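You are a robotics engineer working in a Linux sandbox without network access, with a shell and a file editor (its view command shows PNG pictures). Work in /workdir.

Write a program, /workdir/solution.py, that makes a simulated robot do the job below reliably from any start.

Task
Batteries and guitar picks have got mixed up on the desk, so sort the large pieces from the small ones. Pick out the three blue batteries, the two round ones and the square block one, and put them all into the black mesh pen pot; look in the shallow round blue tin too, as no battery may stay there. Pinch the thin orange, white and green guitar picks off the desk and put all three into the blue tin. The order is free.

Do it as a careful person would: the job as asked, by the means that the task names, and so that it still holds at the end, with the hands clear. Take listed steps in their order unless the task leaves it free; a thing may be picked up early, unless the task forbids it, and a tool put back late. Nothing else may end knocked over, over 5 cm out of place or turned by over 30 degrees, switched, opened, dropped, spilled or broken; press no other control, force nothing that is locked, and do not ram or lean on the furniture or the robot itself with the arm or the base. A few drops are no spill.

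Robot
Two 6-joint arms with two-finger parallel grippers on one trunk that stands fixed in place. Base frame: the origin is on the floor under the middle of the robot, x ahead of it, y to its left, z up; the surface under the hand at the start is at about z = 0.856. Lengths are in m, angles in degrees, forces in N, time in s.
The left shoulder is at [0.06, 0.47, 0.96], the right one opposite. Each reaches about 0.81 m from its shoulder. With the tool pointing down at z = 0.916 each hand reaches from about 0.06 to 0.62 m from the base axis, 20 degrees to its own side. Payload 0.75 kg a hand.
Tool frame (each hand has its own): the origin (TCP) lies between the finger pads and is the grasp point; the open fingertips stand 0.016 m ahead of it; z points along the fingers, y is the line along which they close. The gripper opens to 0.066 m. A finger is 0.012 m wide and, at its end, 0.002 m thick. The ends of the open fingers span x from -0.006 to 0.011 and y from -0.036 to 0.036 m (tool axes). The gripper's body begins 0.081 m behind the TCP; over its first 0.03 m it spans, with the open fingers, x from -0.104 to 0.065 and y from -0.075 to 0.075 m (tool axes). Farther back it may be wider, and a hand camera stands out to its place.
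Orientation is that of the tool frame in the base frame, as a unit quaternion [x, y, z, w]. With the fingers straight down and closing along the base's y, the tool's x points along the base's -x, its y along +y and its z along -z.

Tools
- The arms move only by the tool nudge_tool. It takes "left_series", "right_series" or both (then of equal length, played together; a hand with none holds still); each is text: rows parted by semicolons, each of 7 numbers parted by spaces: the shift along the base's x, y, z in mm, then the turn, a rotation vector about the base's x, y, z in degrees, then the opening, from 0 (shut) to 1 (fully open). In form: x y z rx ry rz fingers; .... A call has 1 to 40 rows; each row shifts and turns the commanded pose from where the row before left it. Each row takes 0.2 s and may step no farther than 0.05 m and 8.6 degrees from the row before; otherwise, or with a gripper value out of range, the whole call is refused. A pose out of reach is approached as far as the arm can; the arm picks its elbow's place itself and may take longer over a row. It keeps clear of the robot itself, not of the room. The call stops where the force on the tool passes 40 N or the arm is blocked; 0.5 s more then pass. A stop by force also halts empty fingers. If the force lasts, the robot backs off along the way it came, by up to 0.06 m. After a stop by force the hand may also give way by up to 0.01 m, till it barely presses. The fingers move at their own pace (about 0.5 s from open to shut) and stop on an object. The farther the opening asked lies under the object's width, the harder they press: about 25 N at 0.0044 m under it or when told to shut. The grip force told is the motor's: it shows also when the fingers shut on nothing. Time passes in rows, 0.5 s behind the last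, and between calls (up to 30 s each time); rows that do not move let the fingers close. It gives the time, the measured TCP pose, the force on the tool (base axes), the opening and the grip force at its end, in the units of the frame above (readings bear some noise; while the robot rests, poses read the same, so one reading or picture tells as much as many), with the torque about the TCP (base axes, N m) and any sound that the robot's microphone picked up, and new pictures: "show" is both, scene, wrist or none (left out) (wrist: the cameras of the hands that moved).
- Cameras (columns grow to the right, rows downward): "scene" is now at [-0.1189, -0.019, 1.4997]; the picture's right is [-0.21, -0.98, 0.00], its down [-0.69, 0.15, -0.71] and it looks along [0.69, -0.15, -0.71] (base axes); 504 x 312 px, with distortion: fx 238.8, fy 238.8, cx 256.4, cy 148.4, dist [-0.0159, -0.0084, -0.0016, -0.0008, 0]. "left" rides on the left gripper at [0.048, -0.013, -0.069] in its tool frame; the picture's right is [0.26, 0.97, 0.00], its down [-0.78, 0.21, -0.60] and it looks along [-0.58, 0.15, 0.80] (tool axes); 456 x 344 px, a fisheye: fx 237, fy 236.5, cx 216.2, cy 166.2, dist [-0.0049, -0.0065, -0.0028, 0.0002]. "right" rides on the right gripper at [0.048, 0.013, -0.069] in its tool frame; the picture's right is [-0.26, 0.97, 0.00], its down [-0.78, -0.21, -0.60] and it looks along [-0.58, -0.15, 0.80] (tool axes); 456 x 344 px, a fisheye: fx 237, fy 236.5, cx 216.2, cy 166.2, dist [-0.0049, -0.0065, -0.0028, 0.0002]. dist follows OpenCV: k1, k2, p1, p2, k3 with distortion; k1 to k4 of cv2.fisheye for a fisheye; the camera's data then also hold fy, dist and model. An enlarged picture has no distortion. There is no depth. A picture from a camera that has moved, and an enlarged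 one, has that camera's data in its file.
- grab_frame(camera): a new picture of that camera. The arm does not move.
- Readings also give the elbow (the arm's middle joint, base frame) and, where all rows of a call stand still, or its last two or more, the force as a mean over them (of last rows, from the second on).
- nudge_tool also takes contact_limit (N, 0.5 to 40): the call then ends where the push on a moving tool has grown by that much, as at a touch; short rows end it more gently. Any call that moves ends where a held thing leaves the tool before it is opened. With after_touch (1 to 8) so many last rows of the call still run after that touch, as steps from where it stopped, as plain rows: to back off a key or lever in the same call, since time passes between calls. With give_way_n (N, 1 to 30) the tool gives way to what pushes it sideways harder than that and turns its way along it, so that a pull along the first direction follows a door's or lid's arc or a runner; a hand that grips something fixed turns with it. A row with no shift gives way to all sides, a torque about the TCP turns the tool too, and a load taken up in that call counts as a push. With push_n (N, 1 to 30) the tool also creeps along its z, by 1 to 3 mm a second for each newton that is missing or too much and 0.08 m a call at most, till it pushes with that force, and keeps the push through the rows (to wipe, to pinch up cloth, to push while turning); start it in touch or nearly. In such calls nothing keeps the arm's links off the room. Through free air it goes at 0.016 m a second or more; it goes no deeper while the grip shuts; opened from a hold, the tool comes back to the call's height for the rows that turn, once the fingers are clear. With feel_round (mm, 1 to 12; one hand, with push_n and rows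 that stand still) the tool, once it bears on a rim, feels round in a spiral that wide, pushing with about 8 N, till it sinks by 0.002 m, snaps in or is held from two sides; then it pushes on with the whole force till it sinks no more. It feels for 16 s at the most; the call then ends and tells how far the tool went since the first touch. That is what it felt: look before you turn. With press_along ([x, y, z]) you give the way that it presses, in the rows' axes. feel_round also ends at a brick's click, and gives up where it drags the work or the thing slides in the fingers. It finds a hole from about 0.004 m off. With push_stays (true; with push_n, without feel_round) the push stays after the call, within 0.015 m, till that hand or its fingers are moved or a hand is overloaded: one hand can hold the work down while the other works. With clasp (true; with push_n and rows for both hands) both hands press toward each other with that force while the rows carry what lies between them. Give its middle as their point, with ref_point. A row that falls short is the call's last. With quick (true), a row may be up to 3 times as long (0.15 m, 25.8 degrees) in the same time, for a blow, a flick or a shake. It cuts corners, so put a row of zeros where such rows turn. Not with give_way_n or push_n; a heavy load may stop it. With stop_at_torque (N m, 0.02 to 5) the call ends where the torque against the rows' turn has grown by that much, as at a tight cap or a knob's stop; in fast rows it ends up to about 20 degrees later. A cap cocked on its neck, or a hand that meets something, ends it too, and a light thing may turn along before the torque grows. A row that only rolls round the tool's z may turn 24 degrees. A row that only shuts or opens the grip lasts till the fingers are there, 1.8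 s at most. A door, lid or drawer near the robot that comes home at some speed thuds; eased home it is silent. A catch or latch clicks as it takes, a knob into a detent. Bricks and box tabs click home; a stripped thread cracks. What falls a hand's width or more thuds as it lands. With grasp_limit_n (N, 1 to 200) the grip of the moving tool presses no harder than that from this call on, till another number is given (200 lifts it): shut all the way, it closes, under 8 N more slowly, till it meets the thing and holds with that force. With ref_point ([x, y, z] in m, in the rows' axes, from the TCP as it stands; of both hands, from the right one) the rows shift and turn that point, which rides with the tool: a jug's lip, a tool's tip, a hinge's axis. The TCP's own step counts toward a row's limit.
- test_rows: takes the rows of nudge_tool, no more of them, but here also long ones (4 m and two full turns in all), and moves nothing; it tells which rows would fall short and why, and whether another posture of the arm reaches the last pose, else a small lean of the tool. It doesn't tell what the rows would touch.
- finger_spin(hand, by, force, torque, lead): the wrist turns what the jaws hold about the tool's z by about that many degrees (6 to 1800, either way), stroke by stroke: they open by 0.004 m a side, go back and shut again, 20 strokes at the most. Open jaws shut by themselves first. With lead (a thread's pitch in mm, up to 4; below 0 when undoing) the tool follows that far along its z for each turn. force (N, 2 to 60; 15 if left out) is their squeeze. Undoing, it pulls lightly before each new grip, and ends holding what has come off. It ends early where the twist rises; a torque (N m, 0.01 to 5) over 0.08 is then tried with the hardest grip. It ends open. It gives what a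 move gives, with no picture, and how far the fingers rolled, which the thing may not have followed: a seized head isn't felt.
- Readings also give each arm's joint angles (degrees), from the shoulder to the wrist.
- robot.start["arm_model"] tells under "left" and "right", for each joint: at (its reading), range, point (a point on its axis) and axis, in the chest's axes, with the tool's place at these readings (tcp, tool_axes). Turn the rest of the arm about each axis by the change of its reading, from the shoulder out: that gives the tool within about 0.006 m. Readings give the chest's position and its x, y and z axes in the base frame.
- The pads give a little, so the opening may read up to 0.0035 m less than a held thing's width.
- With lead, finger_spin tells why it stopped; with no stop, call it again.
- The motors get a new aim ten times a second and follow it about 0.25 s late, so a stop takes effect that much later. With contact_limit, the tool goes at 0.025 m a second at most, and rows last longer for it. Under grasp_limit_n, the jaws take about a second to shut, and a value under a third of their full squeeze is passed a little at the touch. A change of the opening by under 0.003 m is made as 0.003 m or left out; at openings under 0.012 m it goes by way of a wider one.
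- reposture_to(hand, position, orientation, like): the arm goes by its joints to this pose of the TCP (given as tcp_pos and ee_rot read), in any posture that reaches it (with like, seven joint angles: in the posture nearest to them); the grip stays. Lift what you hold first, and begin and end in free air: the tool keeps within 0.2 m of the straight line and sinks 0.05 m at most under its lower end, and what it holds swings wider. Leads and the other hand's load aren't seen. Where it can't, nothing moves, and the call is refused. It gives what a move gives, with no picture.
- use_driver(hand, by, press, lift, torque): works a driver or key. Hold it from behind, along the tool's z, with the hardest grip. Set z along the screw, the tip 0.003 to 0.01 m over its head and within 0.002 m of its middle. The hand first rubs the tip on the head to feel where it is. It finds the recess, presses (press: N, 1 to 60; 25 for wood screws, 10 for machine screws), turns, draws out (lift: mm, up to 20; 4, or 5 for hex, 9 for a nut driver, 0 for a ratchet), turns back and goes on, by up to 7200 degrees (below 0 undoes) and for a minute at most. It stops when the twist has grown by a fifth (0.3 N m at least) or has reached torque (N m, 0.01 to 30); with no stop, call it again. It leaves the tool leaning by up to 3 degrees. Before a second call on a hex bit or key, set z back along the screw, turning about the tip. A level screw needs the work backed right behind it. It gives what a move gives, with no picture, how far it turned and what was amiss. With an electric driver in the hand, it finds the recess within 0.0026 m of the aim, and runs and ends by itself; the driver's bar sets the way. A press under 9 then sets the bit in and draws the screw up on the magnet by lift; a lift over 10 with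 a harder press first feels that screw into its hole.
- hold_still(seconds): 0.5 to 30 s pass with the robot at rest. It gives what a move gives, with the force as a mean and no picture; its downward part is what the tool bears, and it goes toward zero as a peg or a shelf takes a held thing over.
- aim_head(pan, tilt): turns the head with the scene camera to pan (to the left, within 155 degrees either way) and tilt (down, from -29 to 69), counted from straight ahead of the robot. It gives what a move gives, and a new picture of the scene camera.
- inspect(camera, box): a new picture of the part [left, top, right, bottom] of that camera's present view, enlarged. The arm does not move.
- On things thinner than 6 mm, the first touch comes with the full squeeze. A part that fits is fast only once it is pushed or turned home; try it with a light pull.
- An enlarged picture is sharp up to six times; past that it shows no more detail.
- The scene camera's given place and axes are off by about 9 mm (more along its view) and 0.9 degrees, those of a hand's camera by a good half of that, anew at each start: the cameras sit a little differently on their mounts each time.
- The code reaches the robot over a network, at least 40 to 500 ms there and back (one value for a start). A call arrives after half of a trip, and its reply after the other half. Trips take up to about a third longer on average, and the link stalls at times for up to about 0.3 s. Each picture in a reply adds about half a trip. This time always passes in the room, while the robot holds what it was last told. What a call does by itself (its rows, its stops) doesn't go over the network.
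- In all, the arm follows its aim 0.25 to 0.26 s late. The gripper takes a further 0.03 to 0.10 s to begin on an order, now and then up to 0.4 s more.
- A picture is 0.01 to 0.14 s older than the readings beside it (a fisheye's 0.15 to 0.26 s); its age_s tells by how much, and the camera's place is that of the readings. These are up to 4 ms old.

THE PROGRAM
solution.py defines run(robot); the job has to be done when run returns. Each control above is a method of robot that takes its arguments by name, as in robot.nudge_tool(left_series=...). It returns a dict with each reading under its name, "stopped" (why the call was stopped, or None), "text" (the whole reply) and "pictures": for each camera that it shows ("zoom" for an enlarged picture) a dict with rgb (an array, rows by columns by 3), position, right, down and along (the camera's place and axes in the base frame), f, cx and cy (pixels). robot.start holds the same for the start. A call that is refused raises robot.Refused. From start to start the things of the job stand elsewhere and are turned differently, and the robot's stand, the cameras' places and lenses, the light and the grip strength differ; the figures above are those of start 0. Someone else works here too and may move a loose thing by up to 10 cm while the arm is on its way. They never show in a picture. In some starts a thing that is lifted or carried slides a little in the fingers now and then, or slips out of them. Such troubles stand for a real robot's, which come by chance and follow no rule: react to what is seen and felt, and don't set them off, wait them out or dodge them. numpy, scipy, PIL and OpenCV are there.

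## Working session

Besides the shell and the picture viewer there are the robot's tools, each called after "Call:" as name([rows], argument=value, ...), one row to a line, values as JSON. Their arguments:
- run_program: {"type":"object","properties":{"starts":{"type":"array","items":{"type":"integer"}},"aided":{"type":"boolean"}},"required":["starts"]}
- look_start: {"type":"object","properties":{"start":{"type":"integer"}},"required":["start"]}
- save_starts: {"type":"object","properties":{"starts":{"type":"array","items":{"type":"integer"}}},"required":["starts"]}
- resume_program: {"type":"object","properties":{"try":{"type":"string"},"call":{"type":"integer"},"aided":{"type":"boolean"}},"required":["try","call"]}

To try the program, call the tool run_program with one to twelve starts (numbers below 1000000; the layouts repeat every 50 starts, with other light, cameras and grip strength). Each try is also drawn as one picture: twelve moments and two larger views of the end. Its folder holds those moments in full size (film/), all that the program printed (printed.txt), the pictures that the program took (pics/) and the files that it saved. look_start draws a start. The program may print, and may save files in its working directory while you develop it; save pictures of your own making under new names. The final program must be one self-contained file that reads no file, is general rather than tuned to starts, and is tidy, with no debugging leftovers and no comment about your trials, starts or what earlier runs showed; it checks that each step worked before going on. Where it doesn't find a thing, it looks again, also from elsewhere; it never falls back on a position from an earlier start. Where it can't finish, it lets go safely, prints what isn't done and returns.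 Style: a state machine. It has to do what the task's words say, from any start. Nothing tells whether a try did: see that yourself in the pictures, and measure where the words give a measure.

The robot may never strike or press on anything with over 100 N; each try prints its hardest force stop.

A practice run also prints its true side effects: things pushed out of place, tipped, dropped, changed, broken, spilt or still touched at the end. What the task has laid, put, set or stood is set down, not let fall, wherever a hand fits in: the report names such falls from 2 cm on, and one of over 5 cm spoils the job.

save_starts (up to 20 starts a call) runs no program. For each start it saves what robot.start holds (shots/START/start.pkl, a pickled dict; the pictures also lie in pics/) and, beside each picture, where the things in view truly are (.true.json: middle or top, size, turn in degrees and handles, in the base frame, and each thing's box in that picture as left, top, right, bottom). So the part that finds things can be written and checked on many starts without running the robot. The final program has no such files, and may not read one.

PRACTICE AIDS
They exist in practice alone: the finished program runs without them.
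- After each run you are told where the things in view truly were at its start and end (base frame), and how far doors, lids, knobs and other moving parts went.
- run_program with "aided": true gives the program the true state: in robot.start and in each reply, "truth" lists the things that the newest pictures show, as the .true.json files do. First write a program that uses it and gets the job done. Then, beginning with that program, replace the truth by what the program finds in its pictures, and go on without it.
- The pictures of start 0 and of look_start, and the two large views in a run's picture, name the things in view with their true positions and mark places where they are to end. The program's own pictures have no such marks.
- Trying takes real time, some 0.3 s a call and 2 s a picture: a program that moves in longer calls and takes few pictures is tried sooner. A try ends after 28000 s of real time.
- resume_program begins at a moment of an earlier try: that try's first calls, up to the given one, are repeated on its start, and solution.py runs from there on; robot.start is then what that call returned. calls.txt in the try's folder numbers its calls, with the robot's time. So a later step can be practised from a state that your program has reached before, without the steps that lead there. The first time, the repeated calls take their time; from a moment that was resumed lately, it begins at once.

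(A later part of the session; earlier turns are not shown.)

```bash
cd /workdir && cat src/3_arm.py src/4_plan.py
```

```text
# ---------------------------------------------------------------------------------------------
# The gripper's shape, and finding its camera's place on it

TIP = np.array([0.001, 0.0, 0.016])     # the fingertips' ends, from the tool's origin
FULL_OPENING = 0.066
DOWN = np.diag([-1.0, 1.0, -1.0])


def tool_axes(heading, lean=0.0, roll=0.0, spin=0.0):
    """Fingers that point down, leaning out along the heading and rolled to its left.

    They close across the heading unless they are spun about themselves.
    """
    return rotation(UP * heading) @ rotation([roll, 0, 0]) @ rotation([0, -lean, 0]) @ rotation(UP * spin) @ DOWN


def finger_points(opening, side):
    back = np.linspace(0, 0.09, 16)
    half = np.interp(back, (0, 0.051, 0.073, 0.082), (0.005, 0.0205, 0.029, 0.026))
    inner = opening / 2 + 0.085 * back
    outer = opening / 2 + np.interp(back, (0, 0.055, 0.09), (0.0015, 0.0245, 0.028))
    return np.concatenate([np.stack([k * half, side * y, -back], 1) for k in (-1, 0, 1) for y in (inner, outer)])


def both_fingers(opening):
    return np.concatenate([finger_points(opening, -1), finger_points(opening, 1)])


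def plate(x_range, y_half, back):
    return prism(product(np.linspace(*x_range, 5), np.linspace(-y_half, y_half, 7)), -back)


HOUSING = np.concatenate([plate((-0.035, 0.035), 0.075, 0.091), plate((0.035, 0.068), 0.03, 0.082),
                          plate((-0.104, -0.035), 0.045, 0.097), prism(ring(0.045, 12), -0.14, -0.18, -0.216)])


def fingertip_outline(opening, side):
    """Points and tangents of a fingertip's outline as the hand's camera sees it."""
    outer = np.array([0.005, side * (opening / 2 + 0.00145), 0])
    near = np.array([0.005, side * opening / 2, 0])
    far = np.array([-0.0049, side * (opening / 2 - 0.0001), -0.00045])
    chain = [outer + (0.0037, side * 0.0062, -0.016), outer, near, far, far + (-0.0054, side * 0.0016, -0.016)]
    points, tangents = [], []
    for start, end, count in zip(chain, chain[1:], (14, 2, 12, 12)):
        points.append(start + (np.arange(count)[:, None] + 0.5) / count * (end - start))
        tangents.append(np.tile((end - start) / distance(start, end), (count, 1)))
    return np.concatenate(points), np.concatenate(tangents)


def fit_fingertips(view, opening):
    """Correct a view's pose, given in the hand's frame, by the dark fingertips. Tells whether they fit."""
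    gray = view.rgb.mean(2)
    level = np.log(blur(gray, 0.7) + 15)
    zoom = view.focal[0] / 237

    def outline(side):
        points, tangents = fingertip_outline(opening, side)
        pixels = view.project(points)
        normals = (view.project(points + 1e-4 * tangents) - pixels)[:, ::-1] * (1, -1)
        normals *= np.sign(((pixels - pixels.mean(0)) * normals).sum()) / np.hypot(*normals.T)[:, None]
        return points, pixels, normals

    def solve(errors):
        eye, axes = view.eye, view.axes

        def residuals(x):
            view.eye, view.axes = eye + x[:3], rotation([x[3], 0, x[4]]) @ axes
            return np.concatenate([errors(), x[3:] / 0.002])

        return residuals(least_squares(residuals, np.zeros(5), loss="soft_l1", x_scale=0.01).x)[:-2]

    for reach in (int(34 * zoom), int(6 * zoom)):
        ends, seen = [], []
        for points, pixels, normals in map(outline, (-1, 1)):
            size = (2 * reach + 1,) * 2
            scores = sum(np.tanh((cv2.getRectSubPix(level, size, tuple(pixel + step))
                                  - cv2.getRectSubPix(level, size, tuple(pixel - step))) / 0.7)
                         for pixel, step in zip(pixels, 1.5 * zoom * normals))
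            ends.append(points[14:16].mean(0))
            seen.append(pixels[14:16].mean(0) + cv2.minMaxLoc(scores)[3] - reach)
        solve(lambda: 0.2 * (view.project(np.array(ends)) - seen).ravel())
    steps = np.arange(-12, 13) * 0.25 * math.sqrt(zoom)
    for _ in range(2):
        points, pixels, normals = map(np.concatenate, zip(outline(-1), outline(1)))
        rises = np.maximum(np.diff(sample(gray, pixels[:, None] + steps[:, None] * normals[:, None], 0)), 0)
        edges = (rises ** 2 @ (steps[1:] + steps[:-1]) / 2) / ((rises ** 2).sum(1) + 1e-6)
        sharp = rises.sum(1) > 25
        if sharp.mean() < 0.7:
            return False
        misses = solve(lambda: 3 * (((view.project(points) - pixels) * normals).sum(1) - edges)[sharp]) / 3
    return np.sqrt(np.mean(misses ** 2)) < 0.4 * zoom


# ---------------------------------------------------------------------------------------------
# An arm

UPPER_ARM, FOREARM, HAND = 0.3059, 0.300, 0.200
WRIST_TO_TOOL = np.array([[0.0, 0, 1], [0, 1, 0], [-1, 0, 0]])
JOINT_PLAY = np.array([0.1, 0.8, 0.4, 0.15, 0.15, 0.15]) * DEG     # by which friction holds a joint back


class Trouble(Exception):
    """A step did not go as it should."""


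def forearm_axes(joints):
    return rotation(UP * joints[0]) @ rotation([0, joints[2] - joints[1], 0])


def with_wrist(joints, axes):
    """The waist, shoulder and elbow angles given, followed by the wrist angles that give these tool axes."""
    m = forearm_axes(joints).T @ axes @ WRIST_TO_TOOL.T
    return np.array([*joints[:3], math.atan2(m[1, 0], -m[2, 0]), math.acos(np.clip(m[0, 0], -1, 1)),
                     math.atan2(m[0, 1], m[0, 2])])


def eased(count):
    steps = np.arange(1, count + 1) / count
    return steps * steps * (3 - 2 * steps)


class Arm:
    def __init__(self, robot, side, desk):
        self.robot, self.side, self.desk = robot, side, desk
        self.sign = 1 if side == "left" else -1
        self.shoulder = np.array([0.06, 0.47 * self.sign, 0.96])
        self.reply = robot.start
        self.spin = self.sign * 90 * DEG                    # for a pinch by the faces, with the camera high
        self.grip = 1.0
        self.play = np.zeros(6)                             # from -1 to 1: the way each joint last went
        self.shift, self.turn = np.zeros(3), np.eye(3)      # from the pose as read to the true one
        self.load = None                                    # corners of the held thing, in the hand's frame
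        self.pairs = None                                   # grain matches of the latest view
        view, read = View.of(robot.start["pictures"][side]), self.read()
        self.camera = Pose(read.own(view.eye), read.axes.T @ view.axes)

    def read(self):
        axes = Rotation.from_quat(self.reply[self.side + "_ee_rot"]).as_matrix()
        return Pose(self.reply[self.side + "_tcp_pos"] + axes @ TIP, axes)

    def pose(self):
        return self.corrected(self.read())

    def corrected(self, read):
        return Pose(read.tip + self.shift, self.turn @ read.axes)

    @property
    def opening(self):
        return self.reply[self.side + "_gripper_width"]

    def heading_to(self, place):
        return math.atan2(place[1] - self.shoulder[1], place[0] - self.shoulder[0])

    def wrist(self, pose):
        """The wrist's centre, from the shoulder."""
        return pose.tip - self.shift - self.turn.T @ pose.axes @ (TIP + UP * HAND) - self.shoulder

    def stretch(self, pose):
        return float(np.linalg.norm(self.wrist(pose)))

    def joints(self, pose):
        x, y, z = self.wrist(pose)
        span = min(math.hypot(x, y, z), 0.595)
        rise = math.acos((UPPER_ARM ** 2 + span ** 2 - FOREARM ** 2) / (2 * UPPER_ARM * span))
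        bend = math.acos((span ** 2 - UPPER_ARM ** 2 - FOREARM ** 2) / (2 * UPPER_ARM * FOREARM))
        return with_wrist([math.atan2(y, x), math.atan2(z, math.hypot(x, y)) + rise, bend], self.turn.T @ pose.axes)

    def tool(self, joints):
        """The tool's origin and axes, as they would be read at these joint angles."""
        forearm = forearm_axes(joints)
        axes = (forearm @ rotation([joints[3], 0, 0]) @ rotation([0, joints[4], 0]) @ rotation([joints[5], 0, 0])
                @ WRIST_TO_TOOL)
        elbow = rotation(UP * joints[0]) @ [UPPER_ARM * math.cos(joints[1]), 0, UPPER_ARM * math.sin(joints[1])]
        return self.shoulder + elbow + FOREARM * forearm[:, 0] + HAND * axes[:, 2], axes

    def pose_at(self, joints):
        origin, axes = self.tool(joints)
        return self.corrected(Pose(origin + axes @ TIP, axes))

    def lifted(self, joints, rise, fold=0.0):
        """These angles with the arm raised at the shoulder and drawn in at the elbow, the tool turned as before."""
        return with_wrist(joints[:3] + (0, rise + fold / 2, fold), self.tool(joints)[1])

    def play_rows(self, rows, look):
        """Send rows of shifts and turns; with look, returns the located view at their end."""
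        rows = list(rows) + [np.zeros(6)] * (2 if look else 1)
        for first in range(0, len(rows), 40):
            series = ";".join(" ".join("%.3f" % value for value in (*row[:3] * 1000, *row[3:] / DEG, self.grip))
                              for row in rows[first:first + 40])
            show = "wrist" if look and first + 40 >= len(rows) else "none"
            before = self.opening
            self.reply = self.robot.nudge_tool(**{self.side + "_series": series}, show=show)
            stopped = self.reply["stopped"] or ""
            if stopped:
                self.play[:] = 0
            if self.load is not None and ("left the tool" in stopped or self.opening < min(before - 0.005, 0.008)):
                self.load = None
                raise Trouble("the %s hand has lost its load" % self.side)
            if stopped:
                raise Trouble("the %s arm was %s" % (self.side, stopped))
        return self.locate(self.reply["pictures"][self.side]) if look else None

    def follow(self, path, look=False):
        """Go through joint angles, a row each, leading every joint by its play in the way that it goes."""
        here = self.joints(self.pose())
        origin, axes = self.tool(here + self.play * JOINT_PLAY)
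        rows = []
        for joints in path:
            self.play = np.clip(self.play + (joints - here) / (0.04 * DEG), -1, 1)
            next_origin, next_axes = self.tool(joints + self.play * JOINT_PLAY)
            shift, turn = next_origin - origin, rotation_vector(next_axes @ axes.T)
            parts = 1 + int(max(np.linalg.norm(shift) / 0.048, np.linalg.norm(turn) / (8.4 * DEG)))
            rows += [np.concatenate([shift, turn]) / parts] * parts
            here, origin, axes = joints, next_origin, next_axes
        return self.play_rows(rows, look)

    def swing(self, stops, look=False):
        """Go by the joints through these angles, easing in and out of each."""
        here, path = self.joints(self.pose()), []
        for stop in stops:
            start, end = self.pose_at(here), self.pose_at(stop)
            count = 2 + int(max(distance(start.tip, end.tip) / 0.026, np.abs(stop - here).max() / (5.5 * DEG)))
            path += [here + share * (stop - here) for share in eased(count)]
            here = stop
        return self.follow(path, look)

    def glide(self, *poses, look=False, pace=0.008):
        """Go slowly and straight from pose to pose."""
        path = []
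        for (tip, axes), goal in zip((self.pose(), *poses), poses):
            turn = rotation_vector(goal.axes @ axes.T)
            count = 2 + int(max(distance(tip, goal.tip) / pace, np.linalg.norm(turn) / (3 * DEG)))
            path += [self.joints(Pose(tip + share * (goal.tip - tip), rotation(share * turn) @ axes))
                     for share in eased(count)]
        return self.follow(path, look)

    def settle(self, goal, tolerance):
        """Glide to a pose, and again while the readings fall short of it. Returns the distance left."""
        for _ in range(3):
            self.glide(goal)
            if distance(self.pose().tip, goal.tip) < tolerance:
                break
        return distance(self.pose().tip, goal.tip)

    def set_opening(self, opening):
        """The opening that the fingers take with the next move."""
        self.grip = float(np.clip(opening / FULL_OPENING, 0, 1))

    def work_fingers(self, opening):
        self.set_opening(opening)
        self.play_rows([np.zeros(6)] * 3, look=False)

    def locate(self, picture):
        """Turn a picture of the hand's camera into a view on the map, and correct the hand's pose by it."""
        view, pose, read = View.of(picture), self.pose(), self.read()
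        view.eye, view.axes = pose.placed(self.camera.tip), pose.axes @ self.camera.axes
        rows, columns = np.indices(view.clear.shape)
        view.clear = np.hypot(columns - view.centre[0], rows - view.centre[1]) < 230
        for part in (finger_points(self.opening, -1), finger_points(self.opening, 1), self.load):
            if part is not None:
                view.clear &= ~view.silhouette(pose.placed(part), 8)
        self.pairs = self.desk.locate(view)
        if self.pairs is not None:
            axes = view.axes @ self.camera.axes.T
            self.shift, self.turn = view.eye - axes @ self.camera.tip - read.tip, axes @ read.axes.T
        self.desk.mark_band(view)
        return view

    def look(self):
        return self.locate(self.robot.grab_frame(camera=self.side)["pictures"][self.side])

    def calibrate(self):
        """Find where the camera sits on the hand, from the open fingertips against the desk."""
        view = View.of(self.robot.start["pictures"][self.side])
        view.eye, view.axes = self.camera
        middle = view.project(np.array([0, 0, -0.003]))
        box = [float(edge) for edge in (*middle - 120, *middle + 120)]
        view = View.of(self.robot.inspect(camera=self.side, box=box)["pictures"]["zoom"])
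        view.eye, view.axes = self.camera
        fits = fit_fingertips(view, self.opening)
        if fits:
            self.camera = Pose(view.eye, view.axes)
        return fits


# ---------------------------------------------------------------------------------------------
# Planning: where to take and leave a thing, and the way there

HOVER = 0.04                # over a grasp
OVER_ALL = 0.135            # a height at which nothing on the desk is in the way
CARRY_HEIGHT = 0.042
RACKS = 0.76                # where they begin, in x
BERTHS = np.linspace(-0.21, 0.25, 24)     # places along the front edge at which a pick can be pinched
BERTH_INSET = 0.022         # from the edge to a pick's middle, before its last slide
LEAST_INSET = 0.003         # the same, at which it still lies safely
LONGEST_STROKE = 0.13
TURN_RATE = 800 * DEG       # by which a pick can be turned for each metre that it slides
PINCH_PITCH = 30 * DEG      # of the fingers, below level
PINCH_GAP = 0.0015          # by which the lower fingertip passes the edge


def clearance(points, thing, hollow=False, any_height=False):
    """The distance of the nearest point from a thing, or from its wall alone; below 0 inside."""
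    local = (points - thing.place) @ rotation(UP * thing.yaw)
    side = np.hypot(*np.maximum(np.abs(local[:, :2]) - thing.shape.half, 0).T) - thing.shape.radius
    if hollow:
        side = np.maximum(-side - WALL[thing.kind], side - 0.012)
< truncated lines 308-325 >
    hover: float             # the height at which the way begins
    opening: float
    cost: float
    grip: tuple = None       # for taking: one of the shape's grips ...
    load: np.ndarray = None  # ... and the thing's corners in the hand's frame
    goal: Thing = None       # for sliding: the thing as it is to lie
    aside: float = 0.0       # the spin that gives the hand's camera a good view

    def at(self, height):
        return Pose(self.pose.tip + self.way * height, self.pose.axes)

    def looking_from(self, height):
        return Pose(self.at(height).tip, self.pose.axes @ rotation(-UP * self.aside))

    def aimed_at(self, thing):
        """The same plan for the thing as it has now been seen."""
        turn = rotation(UP * (thing.yaw - self.about.yaw))
        pose = Pose(thing.place + turn @ (self.pose.tip - self.about.place), turn @ self.pose.axes)
        return replace(self, about=thing, pose=pose, way=turn @ self.way)

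    def overhead(self, height):
        """A pose from which to look first: back along the fingers, nothing of hand or load under that height."""
        arm, pose = self.arm, self.looking_from(self.hover)
        rise = max(DESK + height - pose.placed(hand_points(self.opening, arm.load))[:, 2].min(), 0)
        return within_reach(arm, Pose(pose.tip + rise * pose.axes[:, 2] / pose.axes[2, 2], pose.axes))


def within_reach(arm, pose):
    """The pose, drawn in toward the shoulder as far as needed."""
    x, y, z = arm.wrist(pose)
    excess = max(1 - math.sqrt(max(0.57 ** 2 - z ** 2, 0.01)) / math.hypot(x, y), 0)
    return Pose(pose.tip - excess * np.array([x, y, 0]), pose.axes)


def posture_cost(plan, limit):
    """Grows as the arm nears full stretch or the wrist its limits."""
    arm, poses = plan.arm, (plan.pose, plan.at(plan.hover))
    stretch = max(map(arm.stretch, poses))
    if stretch > limit:
        return math.inf
    swivel, bend, roll = np.abs(arm.joints(plan.pose)[3:]) / DEG
    if swivel > 80 or not 15 < bend < 120 or roll > 150:
        return math.inf
    return (max(stretch - 0.545, 0) / 0.025) ** 2 + (max(roll - 45, 0) / 60) ** 2


def crowding_cost(plan, load, things, cup, wanted, shares=(0, 0.25, 0.5, 1)):
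    """Grows as hand or load come nearer than wanted to the desk, the things or the wall of the cup."""
    points = hand_points(plan.opening, load)
    room = min(plan.pose.placed(HOUSING)[:, 2].min() - DESK - 0.015, RACKS - plan.pose.placed(points)[:, 0].max())
    for share in shares:
        placed = plan.at(share * plan.hover).placed(points)
        room = min([room] + [clearance(placed, thing, thing is cup) for thing in things])
    if cup is not None and cup is plan.about:
        room = min(room, clearance(plan.pose.placed(load), cup, hollow=True, any_height=True))
    return math.inf if room < -0.003 else (2.5 * max(1 - room / wanted, 0)) ** 2


def cheapest(plans, limit, crowding):
    """The plan with the lowest cost once its posture and crowding are added, or None."""
    best = None
    for plan in sorted(plans, key=lambda plan: plan.cost):
        bound = math.inf if best is None else best.cost
        if plan.cost >= bound:
            break
        cost = plan.cost + posture_cost(plan, limit)
        if cost < bound:
            cost += crowding(plan)
        if cost < bound:
            best = replace(plan, cost=cost)
    return best


def plan_grasp(arm, battery, others, tin, failed, limit):
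    """The best way for this arm to take a battery; `failed` counts the grips that have missed."""
    rolls = (0, -8, 8, -16, 16, -24, 24) if battery.kind is CELL else (0, -8, 8)
    easy_lean = 5 if battery.kind is CELL else 20
    plans = []
    for grip, flip, lean, roll in product(battery.shape.grips, (-90, 90), range(-20, 50, 5), rolls):
        direction, width, cost = grip
        heading = battery.yaw + direction + flip * DEG
        if math.cos(heading - arm.heading_to(battery.place)) < -0.45:
            continue
        axes = tool_axes(heading, lean * DEG, roll * DEG)
        ends = np.array(list(product((-0.005, 0.005), (-width / 2, width / 2), (0,)))) @ axes.T
        pose = Pose(battery.place + UP * max(battery.shape.grip_height, 0.0005 - ends[:, 2].min()), axes)
        cost += ((lean - easy_lean) / 25) ** 2 + (roll / 10) ** 2 + 1.5 * failed[battery.kind, grip]
        for (way, way_cost), (gap, gap_cost) in product(((UP, 0), (axes[:, 2] / axes[2, 2], 0.1)),
                                                        ((0.007, 0), (0.004, 1.5))):
            plans.append(Plan(arm, battery, pose, way, HOVER, width + 2 * gap, cost + way_cost + gap_cost,
                              grip, pose.own(battery.body())))
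    cup = tin if battery.inside(tin) else None
    return cheapest(plans, limit, lambda plan: crowding_cost(plan, None, others, cup, 0.015))


def slides_clear(start, end, others):
    """Whether a pick can slide straight between two places and keep its distance from the other things."""
    way = np.linspace(start, end, 25)
    return all(clearance(way, other, any_height=True) > min(0.03, clearance(way[:1], other, any_height=True) - 0.001)
               for other in others)


def is_berth(along, edge, others):
    """Whether there is room for a pinch at this place along the front edge."""
    spot = edge.placed(np.array([[BERTH_INSET, along, 0]]))
    return BERTHS[0] - 0.025 < along < BERTHS[-1] + 0.025 and all(
        clearance(spot, other, any_height=True) > 0.035 for other in others)


def turn_outward(pick, edge):
    """The turn after which a pick points out over the edge."""
    return wrapped(rotation_vector(edge.axes)[2] + math.pi - pick.yaw)


def overhang(pick, edge):
    return -edge.own(pick.body())[:, 0].min()


def slide_goals(pick, others, edge, any_corner):
    """Places to slide a pick to next, each with the turn to give it on the way and a cost.

    The pick goes to a berth just short of the edge, round other things if need be, and from there
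    straight out. It turns only while it slides, so a large turn calls for a berth farther off.
    """
    inset, along, _ = edge.own(pick.place)
    turn = 0 if any_corner else turn_outward(pick, edge)
    if inset < BERTH_INSET + 0.015 and abs(turn) < 30 * DEG and is_berth(along, edge, others):
        last = max(overhang(pick, edge) + inset - 0.0125, LEAST_INSET)
        return [(edge.placed(np.array([last, along, 0])), turn * min(max(inset - last, 0) / 0.025, 1), 0)]
    berths = [edge.placed(np.array([BERTH_INSET, y, 0])) for y in BERTHS if is_berth(y, edge, others)]
    ways = [(berth, 0) for berth in berths if slides_clear(pick.place, berth, others)]
    for stop in pick.place + prism(np.concatenate([ring(radius, 16) for radius in (0.03, 0.06, 0.1)]), 0):
        x, y, _ = edge.own(stop)
        if 0.04 < x < max(inset, 0.24) and min(along, BERTHS[0]) <= y < 0.3 and slides_clear(pick.place, stop, others):
            onward = (distance(stop, berth) for berth in sorted(berths, key=lambda berth: distance(stop, berth))
                      if slides_clear(stop, berth, others))
            ways.append((stop, 0.15 + next(onward, 0.3 + 2 * x)))
    goals = []
    for place, onward in ways:
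        length = distance(pick.place, place)
        if length > 0.015:
            stroke = min(length, LONGEST_STROKE)
            most = min(stroke * TURN_RATE, 80 * DEG)
            cost = (length + onward) / 0.1 + max(abs(turn) - length * TURN_RATE - 10 * DEG, 0) / (30 * DEG)
            goals.append((pick.place + (place - pick.place) * stroke / length, np.clip(turn, -most, most), cost))
    return goals


def plan_slide(arm, pick, goals, others, limit):
    """The best way for this arm to slide a pick toward one of the goals, under the lower corners of its fingertips."""
    plans = []
    for offset, lean in product(range(-100, 101, 20), (10, 20, 30, 40)):
        axes = tool_axes(arm.heading_to(pick.place) + offset * DEG, lean * DEG)
        pose = Pose(pick.placed(np.array([-0.002, 0, pick.shape.height])) - 0.0055 * axes[:, 0], axes)
        start = Plan(arm, pick, pose, UP, 0.035, 0.03, ((lean - 20) / 20) ** 2)
        if posture_cost(start, limit) == math.inf:
            continue
        crowding = crowding_cost(start, None, others, None, 0.02)
        for (place, turn, cost), share in product(goals, (1, 0.5, 0)):
            cost += start.cost + crowding + (1 - share) * abs(turn) / (25 * DEG)
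            plans.append(replace(start, cost=cost, goal=replace(pick, place=place, yaw=pick.yaw + share * turn)))

    def cost_on_the_way(plan):
        stages = [plan.aimed_at(replace(pick, place=pick.place + share * (plan.goal.place - pick.place),
                                        yaw=pick.yaw + share * (plan.goal.yaw - pick.yaw)))
                  for share in (0.25, 0.5, 0.75, 1)]
        return posture_cost(stages[-1], limit) + max(crowding_cost(stage, None, others, None, 0.02, (0,))
                                                     for stage in stages)

    return cheapest(plans, limit, cost_on_the_way)


def plan_pinch(arm, pick, edge):
    """The way for this arm to pinch what a pick has over the edge, or None if that is not on its side.

    The robot's trunk keeps the hand from lying level, so the lower finger tips the pick up as it shuts.
    """
    body = edge.own(pick.body())
    along = np.average(body[:, 1], weights=np.maximum(-body[:, 0], 0))
    if along * arm.sign < -0.03:
        return None
    flat = Pose(edge.placed(np.array([-PINCH_GAP, along, 0])), edge.axes @ tool_axes(0, 90 * DEG, 0, arm.spin))
    axes = edge.axes @ tool_axes(0, 90 * DEG - PINCH_PITCH, 0, arm.spin)
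    rise = body[:, 0].max() * math.sin(PINCH_PITCH)
    pose = Pose(flat.tip + edge.axes @ (rise * math.tan(PINCH_PITCH), 0, rise), axes)
    return Plan(arm, pick, pose, axes[:, 2] / axes[2, 2], 0.018, 0.044, -along * arm.sign / 0.02,
                load=flat.own(pick.body()))


def plan_release(arm, load, width, cup, others, spots, limit):
    """The best way to lower a load into the pot or the tin, there away from the spots already taken."""
    opening = width + (0.007 if cup.kind is POT else 0.02)
    points = np.concatenate([both_fingers(opening), load])
    rim = DESK + cup.shape.height
    spin = 0 if cup.kind is POT else arm.spin
    plans = []
    for lean, swing in product(range(0, 66, 5), (0, -20, 20, -45, 45)):
        heading = arm.heading_to(cup.place) + swing * DEG
        axes = tool_axes(heading, lean * DEG, 0, spin)
        lowest = (points @ axes.T)[:, 2].min()
        cost = ((lean - (0 if cup.kind is POT else 35)) / 35) ** 2 + (swing / 40) ** 2
        if cup.kind is POT:
            places = product((-0.008, -0.002, 0.004, 0.01), (0,), rim + np.array([-24, -18, -12, -6, 0, 8]) / 1000)
        else:
            places = product((-0.016, -0.008, 0, 0.008), (-0.01, 0, 0.01), (TIN_FLOOR + 0.003 - lowest,))
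        for ahead, aside, z in places:
            tip = np.append(cup.place[:2], z) + rotation(UP * heading) @ (ahead, aside, 0)
            if cup.kind is POT:
                extra = (z - rim + 0.024) / 0.012
            else:
                extra = sum(max(1 - distance(tip[:2], spot) / 0.025, 0) for spot in spots)
            plans.append(Plan(arm, cup, Pose(tip, axes), UP, rim + 0.014 - lowest - z, opening, cost + extra,
                              aside=arm.spin - spin))
    return cheapest(plans, limit, lambda plan: crowding_cost(plan, load, others + [cup], cup, 0.011))


def plan_set_down(grasp, width, toward, others, limit):
    """A way to put a held thing on the bare front of the desk, as near a point as can be."""
    arm, thing = grasp.arm, grasp.about
    if thing.kind in PICKS:
        axes = tool_axes(0, 35 * DEG, 0, arm.spin)
        grasp = replace(grasp, pose=Pose(thing.place - UP * (arm.load @ axes.T)[:, 2].min(), axes), way=UP)
    plans = []
    for x, y, turn in product((0.34, 0.38, 0.42, 0.46), np.linspace(-0.24, 0.24, 17), range(-180, 180, 20)):
        there = replace(thing, place=np.array([x, y, DESK + 0.002]), yaw=thing.yaw + turn * DEG)
        room = min((there.apart(other) - other.shape.radius for other in others), default=1)
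        if room > 0.045:
            cost = distance(there.place, toward) / 0.01 + max(0.09 - room, 0) / 0.01
            plans.append(replace(grasp.aimed_at(there), opening=width + 0.012, cost=cost))
    return cheapest(plans, limit, lambda plan: crowding_cost(plan, arm.load, others, None, 0.02))


def plan_route(arm, goal, things, height, shun=None):
    """Joint angles to pass on the way to a pose, clear of the things and at least so high.

    A load is kept over the desk and from passing over the thing to shun.
    """
    points = hand_points(max(arm.opening, arm.grip * FULL_OPENING), arm.load)
    start, end = arm.joints(arm.pose()), arm.joints(goal)

    def margins(joints):
        """What is left to spare from the things, from the height, and for the load from above."""
        pose = arm.pose_at(joints)
        placed = pose.placed(points)
        room = min([RACKS - placed[:, 0].max()] + [clearance(placed, thing) for thing in things])
        over = [0] if arm.load is None else list(arm.desk.edge.own(pose.tip)[:2] + (-0.03, 0.27))
        if shun is not None:
            over.append(clearance(pose.tip[None], shun, any_height=True) - 0.04)
        return pose.tip, np.array([room - 0.035, placed[:, 2].min() - DESK - height, min(over)])

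    ends = [margins(start), margins(end)]
    known = {}

    def shortfall(a, b):
        """How far the margins drop below zero on a leg; near the route's ends they may be as low as there."""
        key = a.tobytes() + b.tobytes()
        if key not in known:
            known[key] = 0
            for share in np.linspace(0, 1, 2 + int(np.abs(b - a)[:3].max() / (1.5 * DEG))):
                tip, spare = margins(a + share * (b - a))
                allowed = np.min([there + np.array([0.2, 0.6, 0]) * distance(tip, place) for place, there in ends], 0)
                known[key] = max(known[key], ((np.minimum(allowed, 0) - 0.003 - spare) * (3, 1, 0.5)).max())
        return known[key]

    def ways_out(joints):
        return [joints] + [arm.lifted(joints, rise * DEG, fold * DEG)
                           for rise, fold in product((0, 3, 6, 10, 15), (0, 20, 45)) if rise or fold]

    def length(route):
        tips = [arm.pose_at(joints).tip for joints in route]
        return sum(distance(a, b) + 0.02 * (distance(a, b) > 0) for a, b in zip(tips, tips[1:]))

    best, least = None, math.inf
    for route in sorted(([start, a, b, end] for a, b in product(ways_out(start), ways_out(end))), key=length):
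        worst = max(shortfall(*route[:2]), shortfall(*route[2:]))
        if worst < least:
            worst = max(worst, shortfall(*route[1:3]))
        if worst < least:
            best, least = route, worst
        if least <= 0:
            break
    return [b for a, b in zip(best, best[1:]) if b is not a]
```

```bash
cd /workdir && cat src/5_job.py; cat dev/wrap.py
```

```text
# ---------------------------------------------------------------------------------------------
# The job

PLANNED_STRETCH = 0.578     # of the arm, when planning from afar ...
FULL_STRETCH = 0.588        # ... and once the hand has been located on the spot
MOST_TRIES = {CELL: 14, BLOCK: 7} | dict.fromkeys(PICKS, 24)    # a slide counts as a try
MOST_TROUBLES = 16
LOOKOUTS = ((0.44, 0.06), (0.56, 0.14), (0.40, 0.28), (0.55, 0.28))     # for the left hand; mirrored for the right


class State(Enum):
    PREPARE = auto()        # map the desk and calibrate the hands
    SURVEY = auto()         # find the things with the head camera
    CHOOSE = auto()         # decide what to do next
    SEARCH = auto()         # look for missing things with a hand's camera
    APPROACH = auto()       # go over the chosen thing and see that all is still in place
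    GRASP = auto()          # go down about a battery, shut the fingers and lift
    SLIDE = auto()          # slide a pick one stroke on its way to the front edge
    PINCH = auto()          # take a pick by what it has over the edge, and lift
    CARRY = auto()          # go over the pot or the tin and see that it is still in place
    RELEASE = auto()        # lower the thing into it and let go
    SET_DOWN = auto()       # put a thing that cannot be delivered on the desk, for the other hand
    RECOVER = auto()        # get clear after trouble
    FINISH = auto()         # park and report
    DONE = auto()


class Job:
    def __init__(self, robot):
        self.robot = robot
        self.desk = DeskMap(robot)
        self.arms = [Arm(robot, side, self.desk) for side in ("left", "right")]
        self.pot = self.tin = None
        self.loose = []                 # things still to be moved
        self.spots = []                 # where picks lie in the tin
        self.delivered, self.tries, self.failed, self.alarms = Counter(), Counter(), Counter(), Counter()
        self.troubles = 0
        self.prepared = False
        self.surveyed = False           # nothing has been moved since the last survey
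        self.lookouts, self.sought = [], None
        self.plan = self.release_plan = None

    def run(self):
        state = State.PREPARE
        while state is not State.DONE:
            try:
                state = getattr(self, state.name.lower())()
            except (Trouble, self.robot.Refused, ValueError, cv2.error) as trouble:
                print("Trouble: %s." % trouble)
                self.troubles += 1
                state = State.RECOVER if self.troubles < 2 * MOST_TROUBLES else self.give_up()

    # What is known

    def things(self, without=None):
        return [thing for thing in (self.pot, self.tin, *self.loose) if thing not in (None, without)]

    def cup_for(self, kind):
        return self.pot if kind in BATTERIES else self.tin

    def done(self, kind):
        """How many of a kind are in their cup; one that is seen to lie outside it does not count."""
        return max(min(self.delivered[kind], kind.count - sum(thing.kind is kind for thing in self.loose)), 0)

    def missing(self):
        known = Counter(thing.kind for thing in self.things()) + self.delivered
        return [kind for kind in (POT, TIN, *BATTERIES, *PICKS) if known[kind] < kind.count]

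    def recognise(self, view, kinds):
        """Add the things of these kinds that a view shows; one more than is missing has to fit very well."""
        if TIN in kinds:
            self.tin = best_of(Finder(view, TIN).search())
        if POT in kinds:
            self.pot = best_of(Finder(view, POT, None, self.tin).search())
        known = list(self.loose)
        for thing in find_loose_things(view, kinds, self.pot, self.tin):
            kind = thing.kind
            if kind in PICKS and thing.inside(self.tin):
                self.delivered[kind] = 1
            elif self.pot and (kind in self.missing() or thing.score > kind.least + 0.15):
                self.loose += [thing] * all(other.apart(thing) > 0.03 for other in known)

    def close_finder(self, view, kind):
        return Finder(view, kind, self.pot, self.tin, shaded=True)

    def seen_again(self, thing, view, least_in_sight=0.4):
        """The thing as a hand's view shows it; as it was if the view cannot tell; None if it is gone.

        What has been taken for gone since the last delivery has to fit worse each time for that.
        """
        kind, finder = thing.kind, self.close_finder(view, thing.kind)
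        if finder.in_sight(thing) < least_in_sight:
            return thing
        fit = finder.refit(thing)
        if fit.score < kind.again - 0.1 * self.alarms[kind]:
            self.alarms[kind] += 1
            return None
        if fit.score < kind.again:
            return thing
        return steadied(thing, fit) if kind is CELL else fit

    def all_in_place(self, view, about):
        """Whether the tall things near a thing are still where they were."""
        return all(self.seen_again(other, view, 0.7) for other in self.things(about)
                   if other.apart(about) < 0.22 and other.kind not in PICKS)

    def block_as_it_lies(self, block, view):
        """One view can't tell a standing block from a lying one; a hand's and the head's together can."""
        near, far = self.close_finder(view, BLOCK), Finder(self.desk.view, BLOCK, self.pot, self.tin)
        return max(near.fits_at(block.place[:2]) + [block], key=lambda fit: near.rated(fit).score
                   + far.rated(fit).score + 0.05 * (fit.shape is BLOCK.shapes[0]))

    def pick_as_it_lies(self, pick, view):
        """A pick near where it is expected; its corners are much alike, so every turn is tried."""
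        finder, xy = self.close_finder(view, pick.kind), pick.place[:2]
        places = [xy] + [seed for seed in finder.seeds() if 0.004 < distance(seed, xy) < 0.05][:2]
        expected, fit = finder.refit(pick), best_of(fit for place in places for fit in finder.fits_at(place))
        return fit if fit.score > expected.score + 0.02 else expected

    def update(self, old, new):
        self.pot, self.tin = (new if cup is old else cup for cup in (self.pot, self.tin))
        self.loose = [new if thing is old else thing for thing in self.loose]

    # Plans

    def makes_do(self, pick):
        """After many tries, any corner of a pick and less of it over the edge will do."""
        return self.tries[pick.kind] > MOST_TRIES[pick.kind] / 2

    def stands_out(self, thing):
        """Whether a thing is a pick that is ready to be pinched."""
        edge = self.desk.edge
        return (thing.kind in PICKS and overhang(thing, edge) > (0.0055 if self.makes_do(thing) else 0.0072)
                and is_berth(edge.own(thing.place)[1], edge, self.things(thing)))

    def best_plan(self, thing, arms, limit):
        """The next step for a thing, by the hand that has it easiest; one that must hand it over comes last."""
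        cup, others, plans = self.cup_for(thing.kind), self.things(thing), []
        for arm in arms:
            if thing.kind in BATTERIES:
                plan = plan_grasp(arm, thing, others, self.tin, self.failed, limit)
            elif self.stands_out(thing):
                plan = plan_pinch(arm, thing, self.desk.edge)
            else:
                plan = plan_slide(arm, thing, slide_goals(thing, others, self.desk.edge, self.makes_do(thing)),
                                  others, limit)
            if plan is not None and plan.load is not None and len(arms) > 1:
                release = plan_release(arm, plan.load, plan.grip[1] if plan.grip else 0, cup,
                                       [other for other in others if other is not cup], self.spots, limit)
                plan = replace(plan, cost=plan.cost + (30 if release is None else release.cost))
            plans.append(plan)
        return min(filter(None, plans), key=lambda plan: plan.cost, default=None)

    def best_release(self, limit):
        arm, cup = self.plan.arm, self.cup_for(self.plan.about.kind)
        return cup and plan_release(arm, arm.load, arm.opening + 0.001, cup, self.things(cup), self.spots, limit)

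    # Moves

    def travel(self, arm, goal, look=False):
        """Go through free air; an empty hand flies over everything, a load is kept low."""
        height = OVER_ALL if arm.load is None else CARRY_HEIGHT
        shun = self.pot if arm.load is not None and self.plan.about.kind in PICKS else None
        return arm.swing(plan_route(arm, goal, self.things(), height, shun), look)

    def park(self, arms):
        for arm in arms:
            goal = Pose(np.array([0.35, 0.47 * arm.sign, 1.1]), DOWN)
            if distance(arm.pose().tip, goal.tip) > 0.06:
                self.travel(arm, goal)

    def make_room_for(self, arm):
        self.park(other for other in self.arms if other is not arm)

    def go_and_look(self, arm, x, y):
        """Look at the desk from over a spot, given for the left hand."""
        self.make_room_for(arm)
        tip = np.array([x, y * arm.sign, DESK + OVER_ALL])
        lean = np.interp(distance(tip[:2], arm.shoulder[:2]), (0.48, 0.62), (0, 25 * DEG))
        arm.set_opening(FULL_OPENING)
        return self.travel(arm, within_reach(arm, Pose(tip, tool_axes(0.6 * arm.heading_to(tip), lean))), look=True)

    def find_cups_again(self, arm):
        """Take the load out of the head camera's way, and find pot and tin anew."""
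        tip = np.array([0.36, 0.27 * arm.sign, max(arm.pose().tip[2], DESK + 0.09)])
        self.travel(arm, Pose(tip, tool_axes(arm.heading_to(tip), 20 * DEG)))
        self.desk.photograph()
        self.recognise(self.desk.view, (POT, TIN))

    def home_in(self, plan, heights):
        """Go down a plan's way, aiming anew at each height. Returns the plan, or None if its thing has moved."""
        for height in heights:
            thing = self.seen_again(plan.about, plan.arm.glide(plan.looking_from(height), look=True))
            if thing is None or thing.apart(plan.about) > 0.009:
                plan.arm.glide(plan.looking_from(plan.hover))
                return None
            self.update(plan.about, thing)
            plan = plan.aimed_at(thing)
        return plan

    def take_up(self, plan):
        self.plan, plan.arm.load = plan, plan.load
        self.delivered[plan.about.kind] = self.done(plan.about.kind)
        self.loose.remove(plan.about)

    def let_go(self, plan):
        """Lower the load along the rest of a plan's way, open the fingers and draw them out."""
        arm = plan.arm
        arm.glide(plan.at(plan.hover), plan.at(0.4 * plan.hover))
        if arm.settle(plan.pose, 0.003) > 0.008:
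            arm.glide(plan.at(plan.hover))
            raise Trouble("the load does not go down into its place")
        arm.load = None
        arm.work_fingers(plan.opening)
        arm.glide(plan.at(plan.hover))

    # States

    def prepare(self):
        self.park(self.arms)
        self.desk.photograph()
        self.desk.learn()
        sightings = []
        for arm in self.arms:
            for x, y in ((0.38, 0.19), (0.35, 0.27), (0.42, 0.22), (0.33, 0.14), (0.46, 0.27)):
                self.go_and_look(arm, x, y)
                if arm.calibrate():
                    view = arm.look()
                    if arm.pairs is not None:
                        sightings.append((view, *arm.pairs))
                        break
            else:
                print("The %s hand's camera could not be calibrated." % arm.side)
        if sightings:
            self.desk.level(sightings)
        self.prepared = True
        return State.SURVEY

    def survey(self):
        self.park(self.arms)
        self.desk.photograph()
        self.desk.learn()
        self.loose = []
        self.recognise(self.desk.view, (POT, TIN, *BATTERIES, *PICKS))
        self.surveyed = True
        self.lookouts = list(product(self.arms, LOOKOUTS)) if self.missing() != self.sought else []
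        return State.CHOOSE

    def choose(self):
        """The batteries come first, the one in the tin before all; then the picks, from the front."""
        to_seek = self.missing() if self.lookouts else []
        if any(kind not in PICKS for kind in to_seek):
            return State.SEARCH
        for thing in sorted(self.loose, key=lambda thing: (thing.kind in PICKS, not thing.inside(self.tin),
                                                           thing.kind is BLOCK, thing.place[0])):
            if self.cup_for(thing.kind) is None or self.tries[thing.kind] >= MOST_TRIES[thing.kind]:
                continue
            self.plan = self.best_plan(thing, self.arms, PLANNED_STRETCH)
            if self.plan is None:
                continue
            self.make_room_for(self.plan.arm)
            if self.stands_out(thing):
                return State.PINCH
            on_the_spot = thing.kind in PICKS and distance(self.plan.arm.pose().tip, thing.place) < 0.06
            return State.SLIDE if on_the_spot else State.APPROACH
        if to_seek:
            return State.SEARCH
        return State.FINISH if self.surveyed else State.SURVEY

    def search(self):
        arm, (x, y) = self.lookouts.pop(0)
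        view = self.go_and_look(arm, x, y)
        if arm.pairs is not None:
            self.recognise(view, self.missing())
        if not self.lookouts:
            self.sought = self.missing()
        return State.CHOOSE

    def approach(self):
        arm, thing = self.plan.arm, self.plan.about
        self.tries[thing.kind] += 1
        arm.set_opening(self.plan.opening)
        view = self.travel(arm, self.plan.overhead(OVER_ALL), look=True)
        seen = self.seen_again(self.block_as_it_lies(thing, view) if thing.kind is BLOCK else thing, view)
        if seen is None or not self.all_in_place(view, thing):
            return State.SURVEY
        self.update(thing, seen)
        self.plan = None if self.stands_out(seen) else self.best_plan(seen, [arm], FULL_STRETCH)
        if self.plan is None:
            return State.CHOOSE
        return State.SLIDE if thing.kind in PICKS else State.GRASP

    def grasp(self):
        arm = self.plan.arm
        self.surveyed = False
        arm.set_opening(self.plan.opening)
        self.travel(arm, self.plan.at(HOVER + 0.02))
        plan = self.home_in(self.plan, (HOVER, 0.02, 0.008))
        if plan is None:
            return State.SURVEY
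        if arm.settle(plan.pose, 0.002) < 0.005:
            arm.work_fingers(0)
            if abs(arm.opening + 0.001 - plan.grip[1]) < 0.004:
                self.take_up(plan)
                arm.glide(plan.at(HOVER))
                return State.CARRY
            arm.work_fingers(plan.opening)
        print("The %s was not caught." % plan.about.kind.name)
        self.failed[plan.about.kind, plan.grip] += 1
        arm.glide(plan.at(HOVER))
        return State.SURVEY

    def slide(self):
        arm, kind = self.plan.arm, self.plan.about.kind
        self.surveyed = False
        self.tries[kind] += 1
        arm.set_opening(self.plan.opening)
        self.travel(arm, self.plan.at(self.plan.hover), look=True)
        plan = self.home_in(self.plan, (0.012,))
        if plan is None:
            return State.SURVEY
        end, stroke = plan.aimed_at(plan.goal), plan.goal.apart(plan.about)
        press = np.interp(stroke, (0.03, 0.08), (0.004, 0.0065)) + 0.0015 * min(self.failed[kind], 2)
        arm.set_opening(0.007)
        arm.glide(plan.at(0.005))
        arm.glide(plan.at(-press), end.at(-press), end.at(0.012), pace=0.005)
        arm.set_opening(0.04)
        view = arm.glide(end.at(plan.hover), look=True)
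        pick = self.pick_as_it_lies(plan.goal, view)
        found = pick.score > kind.again + 0.1
        if not found or pick.apart(plan.about) < 0.3 * stroke:
            self.failed[kind] += 1
        if not found or not self.all_in_place(view, plan.about):
            return State.SURVEY
        self.update(plan.about, pick)
        return State.CHOOSE

    def pinch(self):
        plan = self.plan
        arm, pick = plan.arm, plan.about
        self.surveyed = False
        self.tries[pick.kind] += 1
        above = Pose(plan.at(0.01).tip + UP * 0.06, plan.pose.axes)
        arm.set_opening(plan.opening)
        self.travel(arm, above, look=True)
        for height in (plan.hover, 0.0075):
            seen = self.seen_again(pick, arm.glide(plan.at(height), look=True))
            if seen is None or seen.apart(pick) > 0.005:
                arm.glide(plan.at(plan.hover), above)
                return State.SURVEY
        arm.settle(plan.pose, 0.001)
        arm.work_fingers(0)
        self.take_up(plan)
        view = arm.glide(*(Pose(plan.pose.tip + self.desk.edge.axes @ step, plan.pose.axes)
                           for step in ((0.01, 0, 0.015), (0.025, 0, 0.03))), look=True)
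        if self.pick_as_it_lies(pick, view).score < pick.kind.least:
            return State.CARRY
        print("The %s was not caught." % pick.kind.name)
        arm.load = None
        return State.SURVEY

    def carry(self):
        arm, kind = self.plan.arm, self.plan.about.kind
        for _ in range(3):
            plan = self.best_release(PLANNED_STRETCH) or self.best_release(FULL_STRETCH)
            if plan is None:
                break
            view = self.travel(arm, plan.overhead(OVER_ALL if kind in BATTERIES else CARRY_HEIGHT), look=True)
            cup = self.seen_again(plan.about, view, 0.25)
            if cup is None:
                self.find_cups_again(arm)
                continue
            self.update(plan.about, cup)
            self.release_plan = self.best_release(FULL_STRETCH)
            if self.release_plan is None:
                break
            return State.RELEASE
        return State.SET_DOWN

    def release(self):
        plan, kind = self.release_plan, self.plan.about.kind
        arm = plan.arm
        self.travel(arm, plan.looking_from(plan.hover + 0.01))
        plan = self.home_in(plan, (plan.hover,))
        if plan is None:
            self.find_cups_again(arm)
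            raise Trouble("the %s has moved" % self.release_plan.about.kind.name)
        self.let_go(plan)
        self.alarms.clear()
        view = self.travel(arm, plan.overhead(OVER_ALL if kind in BATTERIES else 0.07), look=True)
        if kind in BATTERIES:
            self.delivered[kind] += 1
            return State.CHOOSE if self.seen_again(self.pot, view) else State.SURVEY
        pick = best_of(fit for fit in Finder(view, kind, None, self.tin).search() if fit.inside(self.tin))
        if pick is None:
            return State.SURVEY
        self.delivered[kind] = 1
        self.spots.append(pick.place[:2])
        return State.CHOOSE

    def set_down(self):
        arm = self.plan.arm
        toward = np.array([0.34, -0.1 * arm.sign, DESK])
        plan = plan_set_down(self.plan, arm.opening, toward, self.things(), PLANNED_STRETCH)
        if plan is None:
            raise Trouble("there is no place to set the %s down" % self.plan.about.kind.name)
        self.travel(arm, plan.at(plan.hover + 0.02), look=True)
        arm.glide(plan.at(plan.hover), look=True)
        self.let_go(plan)
        return State.SURVEY

    def recover(self):
        self.surveyed = False
        for arm in self.arms:
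            if arm.pose().tip[2] < DESK + OVER_ALL:
                arm.swing([arm.lifted(arm.joints(arm.pose()), (4 if arm.load is None else 2) * DEG)])
        if any(arm.load is not None for arm in self.arms):
            return State.CARRY if self.troubles < MOST_TROUBLES else State.SET_DOWN
        if self.troubles >= MOST_TROUBLES:
            return State.FINISH
        return State.SURVEY if self.prepared else State.PREPARE

    def finish(self):
        self.park(self.arms)
        self.report()
        return State.DONE

    def give_up(self):
        """When the arms can no longer be moved as wanted: let go and report."""
        for arm in self.arms:
            if arm.load is not None:
                arm.load = None
                try:
                    arm.work_fingers(arm.opening + 0.012)
                except (Trouble, self.robot.Refused):
                    print("The %s hand could not let go." % arm.side)
        self.report()
        return State.DONE

    def report(self):
        undone = [kind for kind in (*BATTERIES, *PICKS) if self.done(kind) < kind.count]
        for kind in undone:
            print("Not done: %d %s not seen to go into the %s." % (
                kind.count - self.done(kind), kind.name, (POT if kind in BATTERIES else TIN).name))
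        if not undone:
            print("The batteries are in the pen pot and the picks are in the tin.")


def run(robot):
    Job(robot).run()


# ===== development logging =====
import pickle, time as _time, traceback as _tb
np.set_printoptions(precision=1, suppress=True, linewidth=200)
_LOG, _TXT = [], []
def _say(*a):
    _TXT.append('[%d] ' % len(_LOG) + ' '.join(str(x) for x in a))
_print = print
def print(*a):
    _say('>>>', *a); _print('[%d]' % len(_LOG), *a)
class _Proxy:
    def __init__(s, r): s._r = r; s.start = r.start; s.Refused = r.Refused; s.truth = {}; s.t = 0
    def __getattr__(s, n):
        def f(**kw):
            try: r = getattr(s._r, n)(**kw)
            except s._r.Refused as e:
                _LOG.append((n, kw, str(e))); raise
            _LOG.append((n, kw, r)); s.t = r.get('time', s.t)
            if r.get('stopped'): _say('STOPPED', r['stopped'])
            for l in r['text'].split('\n'):
                if 'sound' in l or 'heard' in l: _say('SOUND', l[:120])
            return r
        return f
def _d(t):
    return 'None' if t is None else '%s%d(%.1f,%.1f,%.0f;%.2f)' % (t.kind.name[:5], t.kind.shapes.index(t.shape), *t.place[:2] * 1000, t.yaw / DEG, t.score)
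def _dp(p):
    if p is None: return 'None'
    z = p.pose.axes[:, 2]; y = p.pose.axes[:, 1]
    return '%s c%.1f lean%.0f roll%.0f st%.0f z%.0f op%.0f' % (p.arm.side, p.cost, math.acos(min(-z[2], 1)) / DEG, math.asin(y[2]) / DEG, 1000 * max(p.arm.stretch(p.pose), p.arm.stretch(p.at(p.hover))), (p.pose.tip[2] - DESK) * 1000, p.opening * 1000)
def _hook(cls, name, after):
    f = getattr(cls, name)
    def g(s, *a, **k):
        r = f(s, *a, **k); after(s, r, *a, **k); return r
    setattr(cls, name, g)
def _state(name):
    f = getattr(Job, name)
    def g(s):
        _say('==', name.upper(), 't=%.0f' % s.robot.t)
        try: r = f(s)
        except Exception as e:
            _SEQ.append(name[:2] + '!')
            if not isinstance(e, Trouble): _say(_tb.format_exc())
            raise
        if name in ('survey', 'search'): _say('   ', [_d(t) for t in s.things()], 'missing', [k.name for k in s.missing()])
        if name in ('choose', 'approach') and r in (State.APPROACH, State.GRASP, State.SLIDE, State.PINCH): _say('   ', _d(s.plan.about), _dp(s.plan), 'goal', _d(s.plan.goal), 'over %.1f' % (1000 * overhang(s.plan.about, s.desk.edge)))
        if name == 'carry' and r is State.RELEASE: _say('   ', _d(s.release_plan.about), _dp(s.release_plan))
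        _SEQ.append({'search': 'SEARCH', 'recover': 'RECOVER', 'set_down': 'SETDOWN', 'survey': 'SU'}.get(name, name[:2])); return r
    setattr(Job, name, g)
_SEQ = []
for _s in State:
    if _s is not State.DONE: _state(_s.name.lower())
def _moved(s, goal, tag):
    p = s.pose(); _say('  %s %s tip' % (s.side[0], tag), (p.tip - UP * DESK) * 1000, 'err', (p.tip - goal.tip) * 1000, 'rot', rotation_vector(p.axes @ goal.axes.T) / DEG, 'F', np.array(s.reply[s.side + '_force']), 'w %.1f' % (s.opening * 1000))
_hook(Arm, 'glide', lambda s, r, *a, **k: _moved(s, a[-1], 'glide'))
_hook(Job, 'travel', lambda s, r, arm, goal, **k: _moved(arm, goal, 'travel'))
_hook(Arm, 'swing', lambda s, r, stops, *a, **k: _say('  swing', [np.round((s.pose_at(q).tip - UP * DESK) * 1000).astype(int).tolist() for q in stops]) if len(stops) > 1 else 0)
_hook(Arm, 'locate', lambda s, r, pic: _say('    fix', s.pairs and len(s.pairs[0]), 'shift', s.shift * 1000, 'turn', rotation_vector(s.turn) / DEG))
_hook(Arm, 'work_fingers', lambda s, r, o: _say('  fingers %.1f -> %.1f' % (o * 1000, s.opening * 1000)))
_hook(Arm, 'calibrate', lambda s, r: _say('  calibrate', r, s.camera.tip * 1000))
_hook(DeskMap, 'level', lambda s, r, a: _say('  tilt', np.round(rotation_vector(s.tilt) / DEG, 2).tolist()))
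_hook(Job, 'seen_again', lambda s, r, t, *a: _say('    seen', _d(t), '->', 'unseen' if r is t else _d(r)))
_hook(Job, 'pick_as_it_lies', lambda s, r, t, v: _say('    lies', _d(t), '->', _d(r), 'over %.1f' % (1000 * overhang(r, s.desk.edge))))
_hook(DeskMap, 'find_edge', lambda s, r: _say('  edge %.1f %.2f' % (s.edge.tip[0] * 1000, rotation_vector(s.edge.axes)[2] / DEG)))
def _strip(r):
    return r if isinstance(r, str) else {**r, 'pictures': {c: {k: v for k, v in p.items() if k != 'rgb'} for c, p in r.get('pictures', {}).items()}}
_run = run
def run(robot):
    p = _Proxy(robot); t0 = _time.process_time()
    try: _run(p)
    except Exception:
        _say(_tb.format_exc()); _print(_tb.format_exc()[-600:])
    finally:
        _print(' '.join(_SEQ).replace('ch ap gr ca re', '+').replace('ch pi ca re', 'P').replace('ch ap sl', 'as').replace('ch sl', 's'), 't=%.0f cpu=%.0f' % (p.t, _time.process_time() - t0))
        open('trace.txt', 'w').write('\n'.join(_TXT) + '\n')
        if type(robot).__name__ != 'Replay': pickle.dump((_strip(robot.start), [(n, k, _strip(r)) for n, k, r in _LOG]), open('log.pkl', 'wb'))
```

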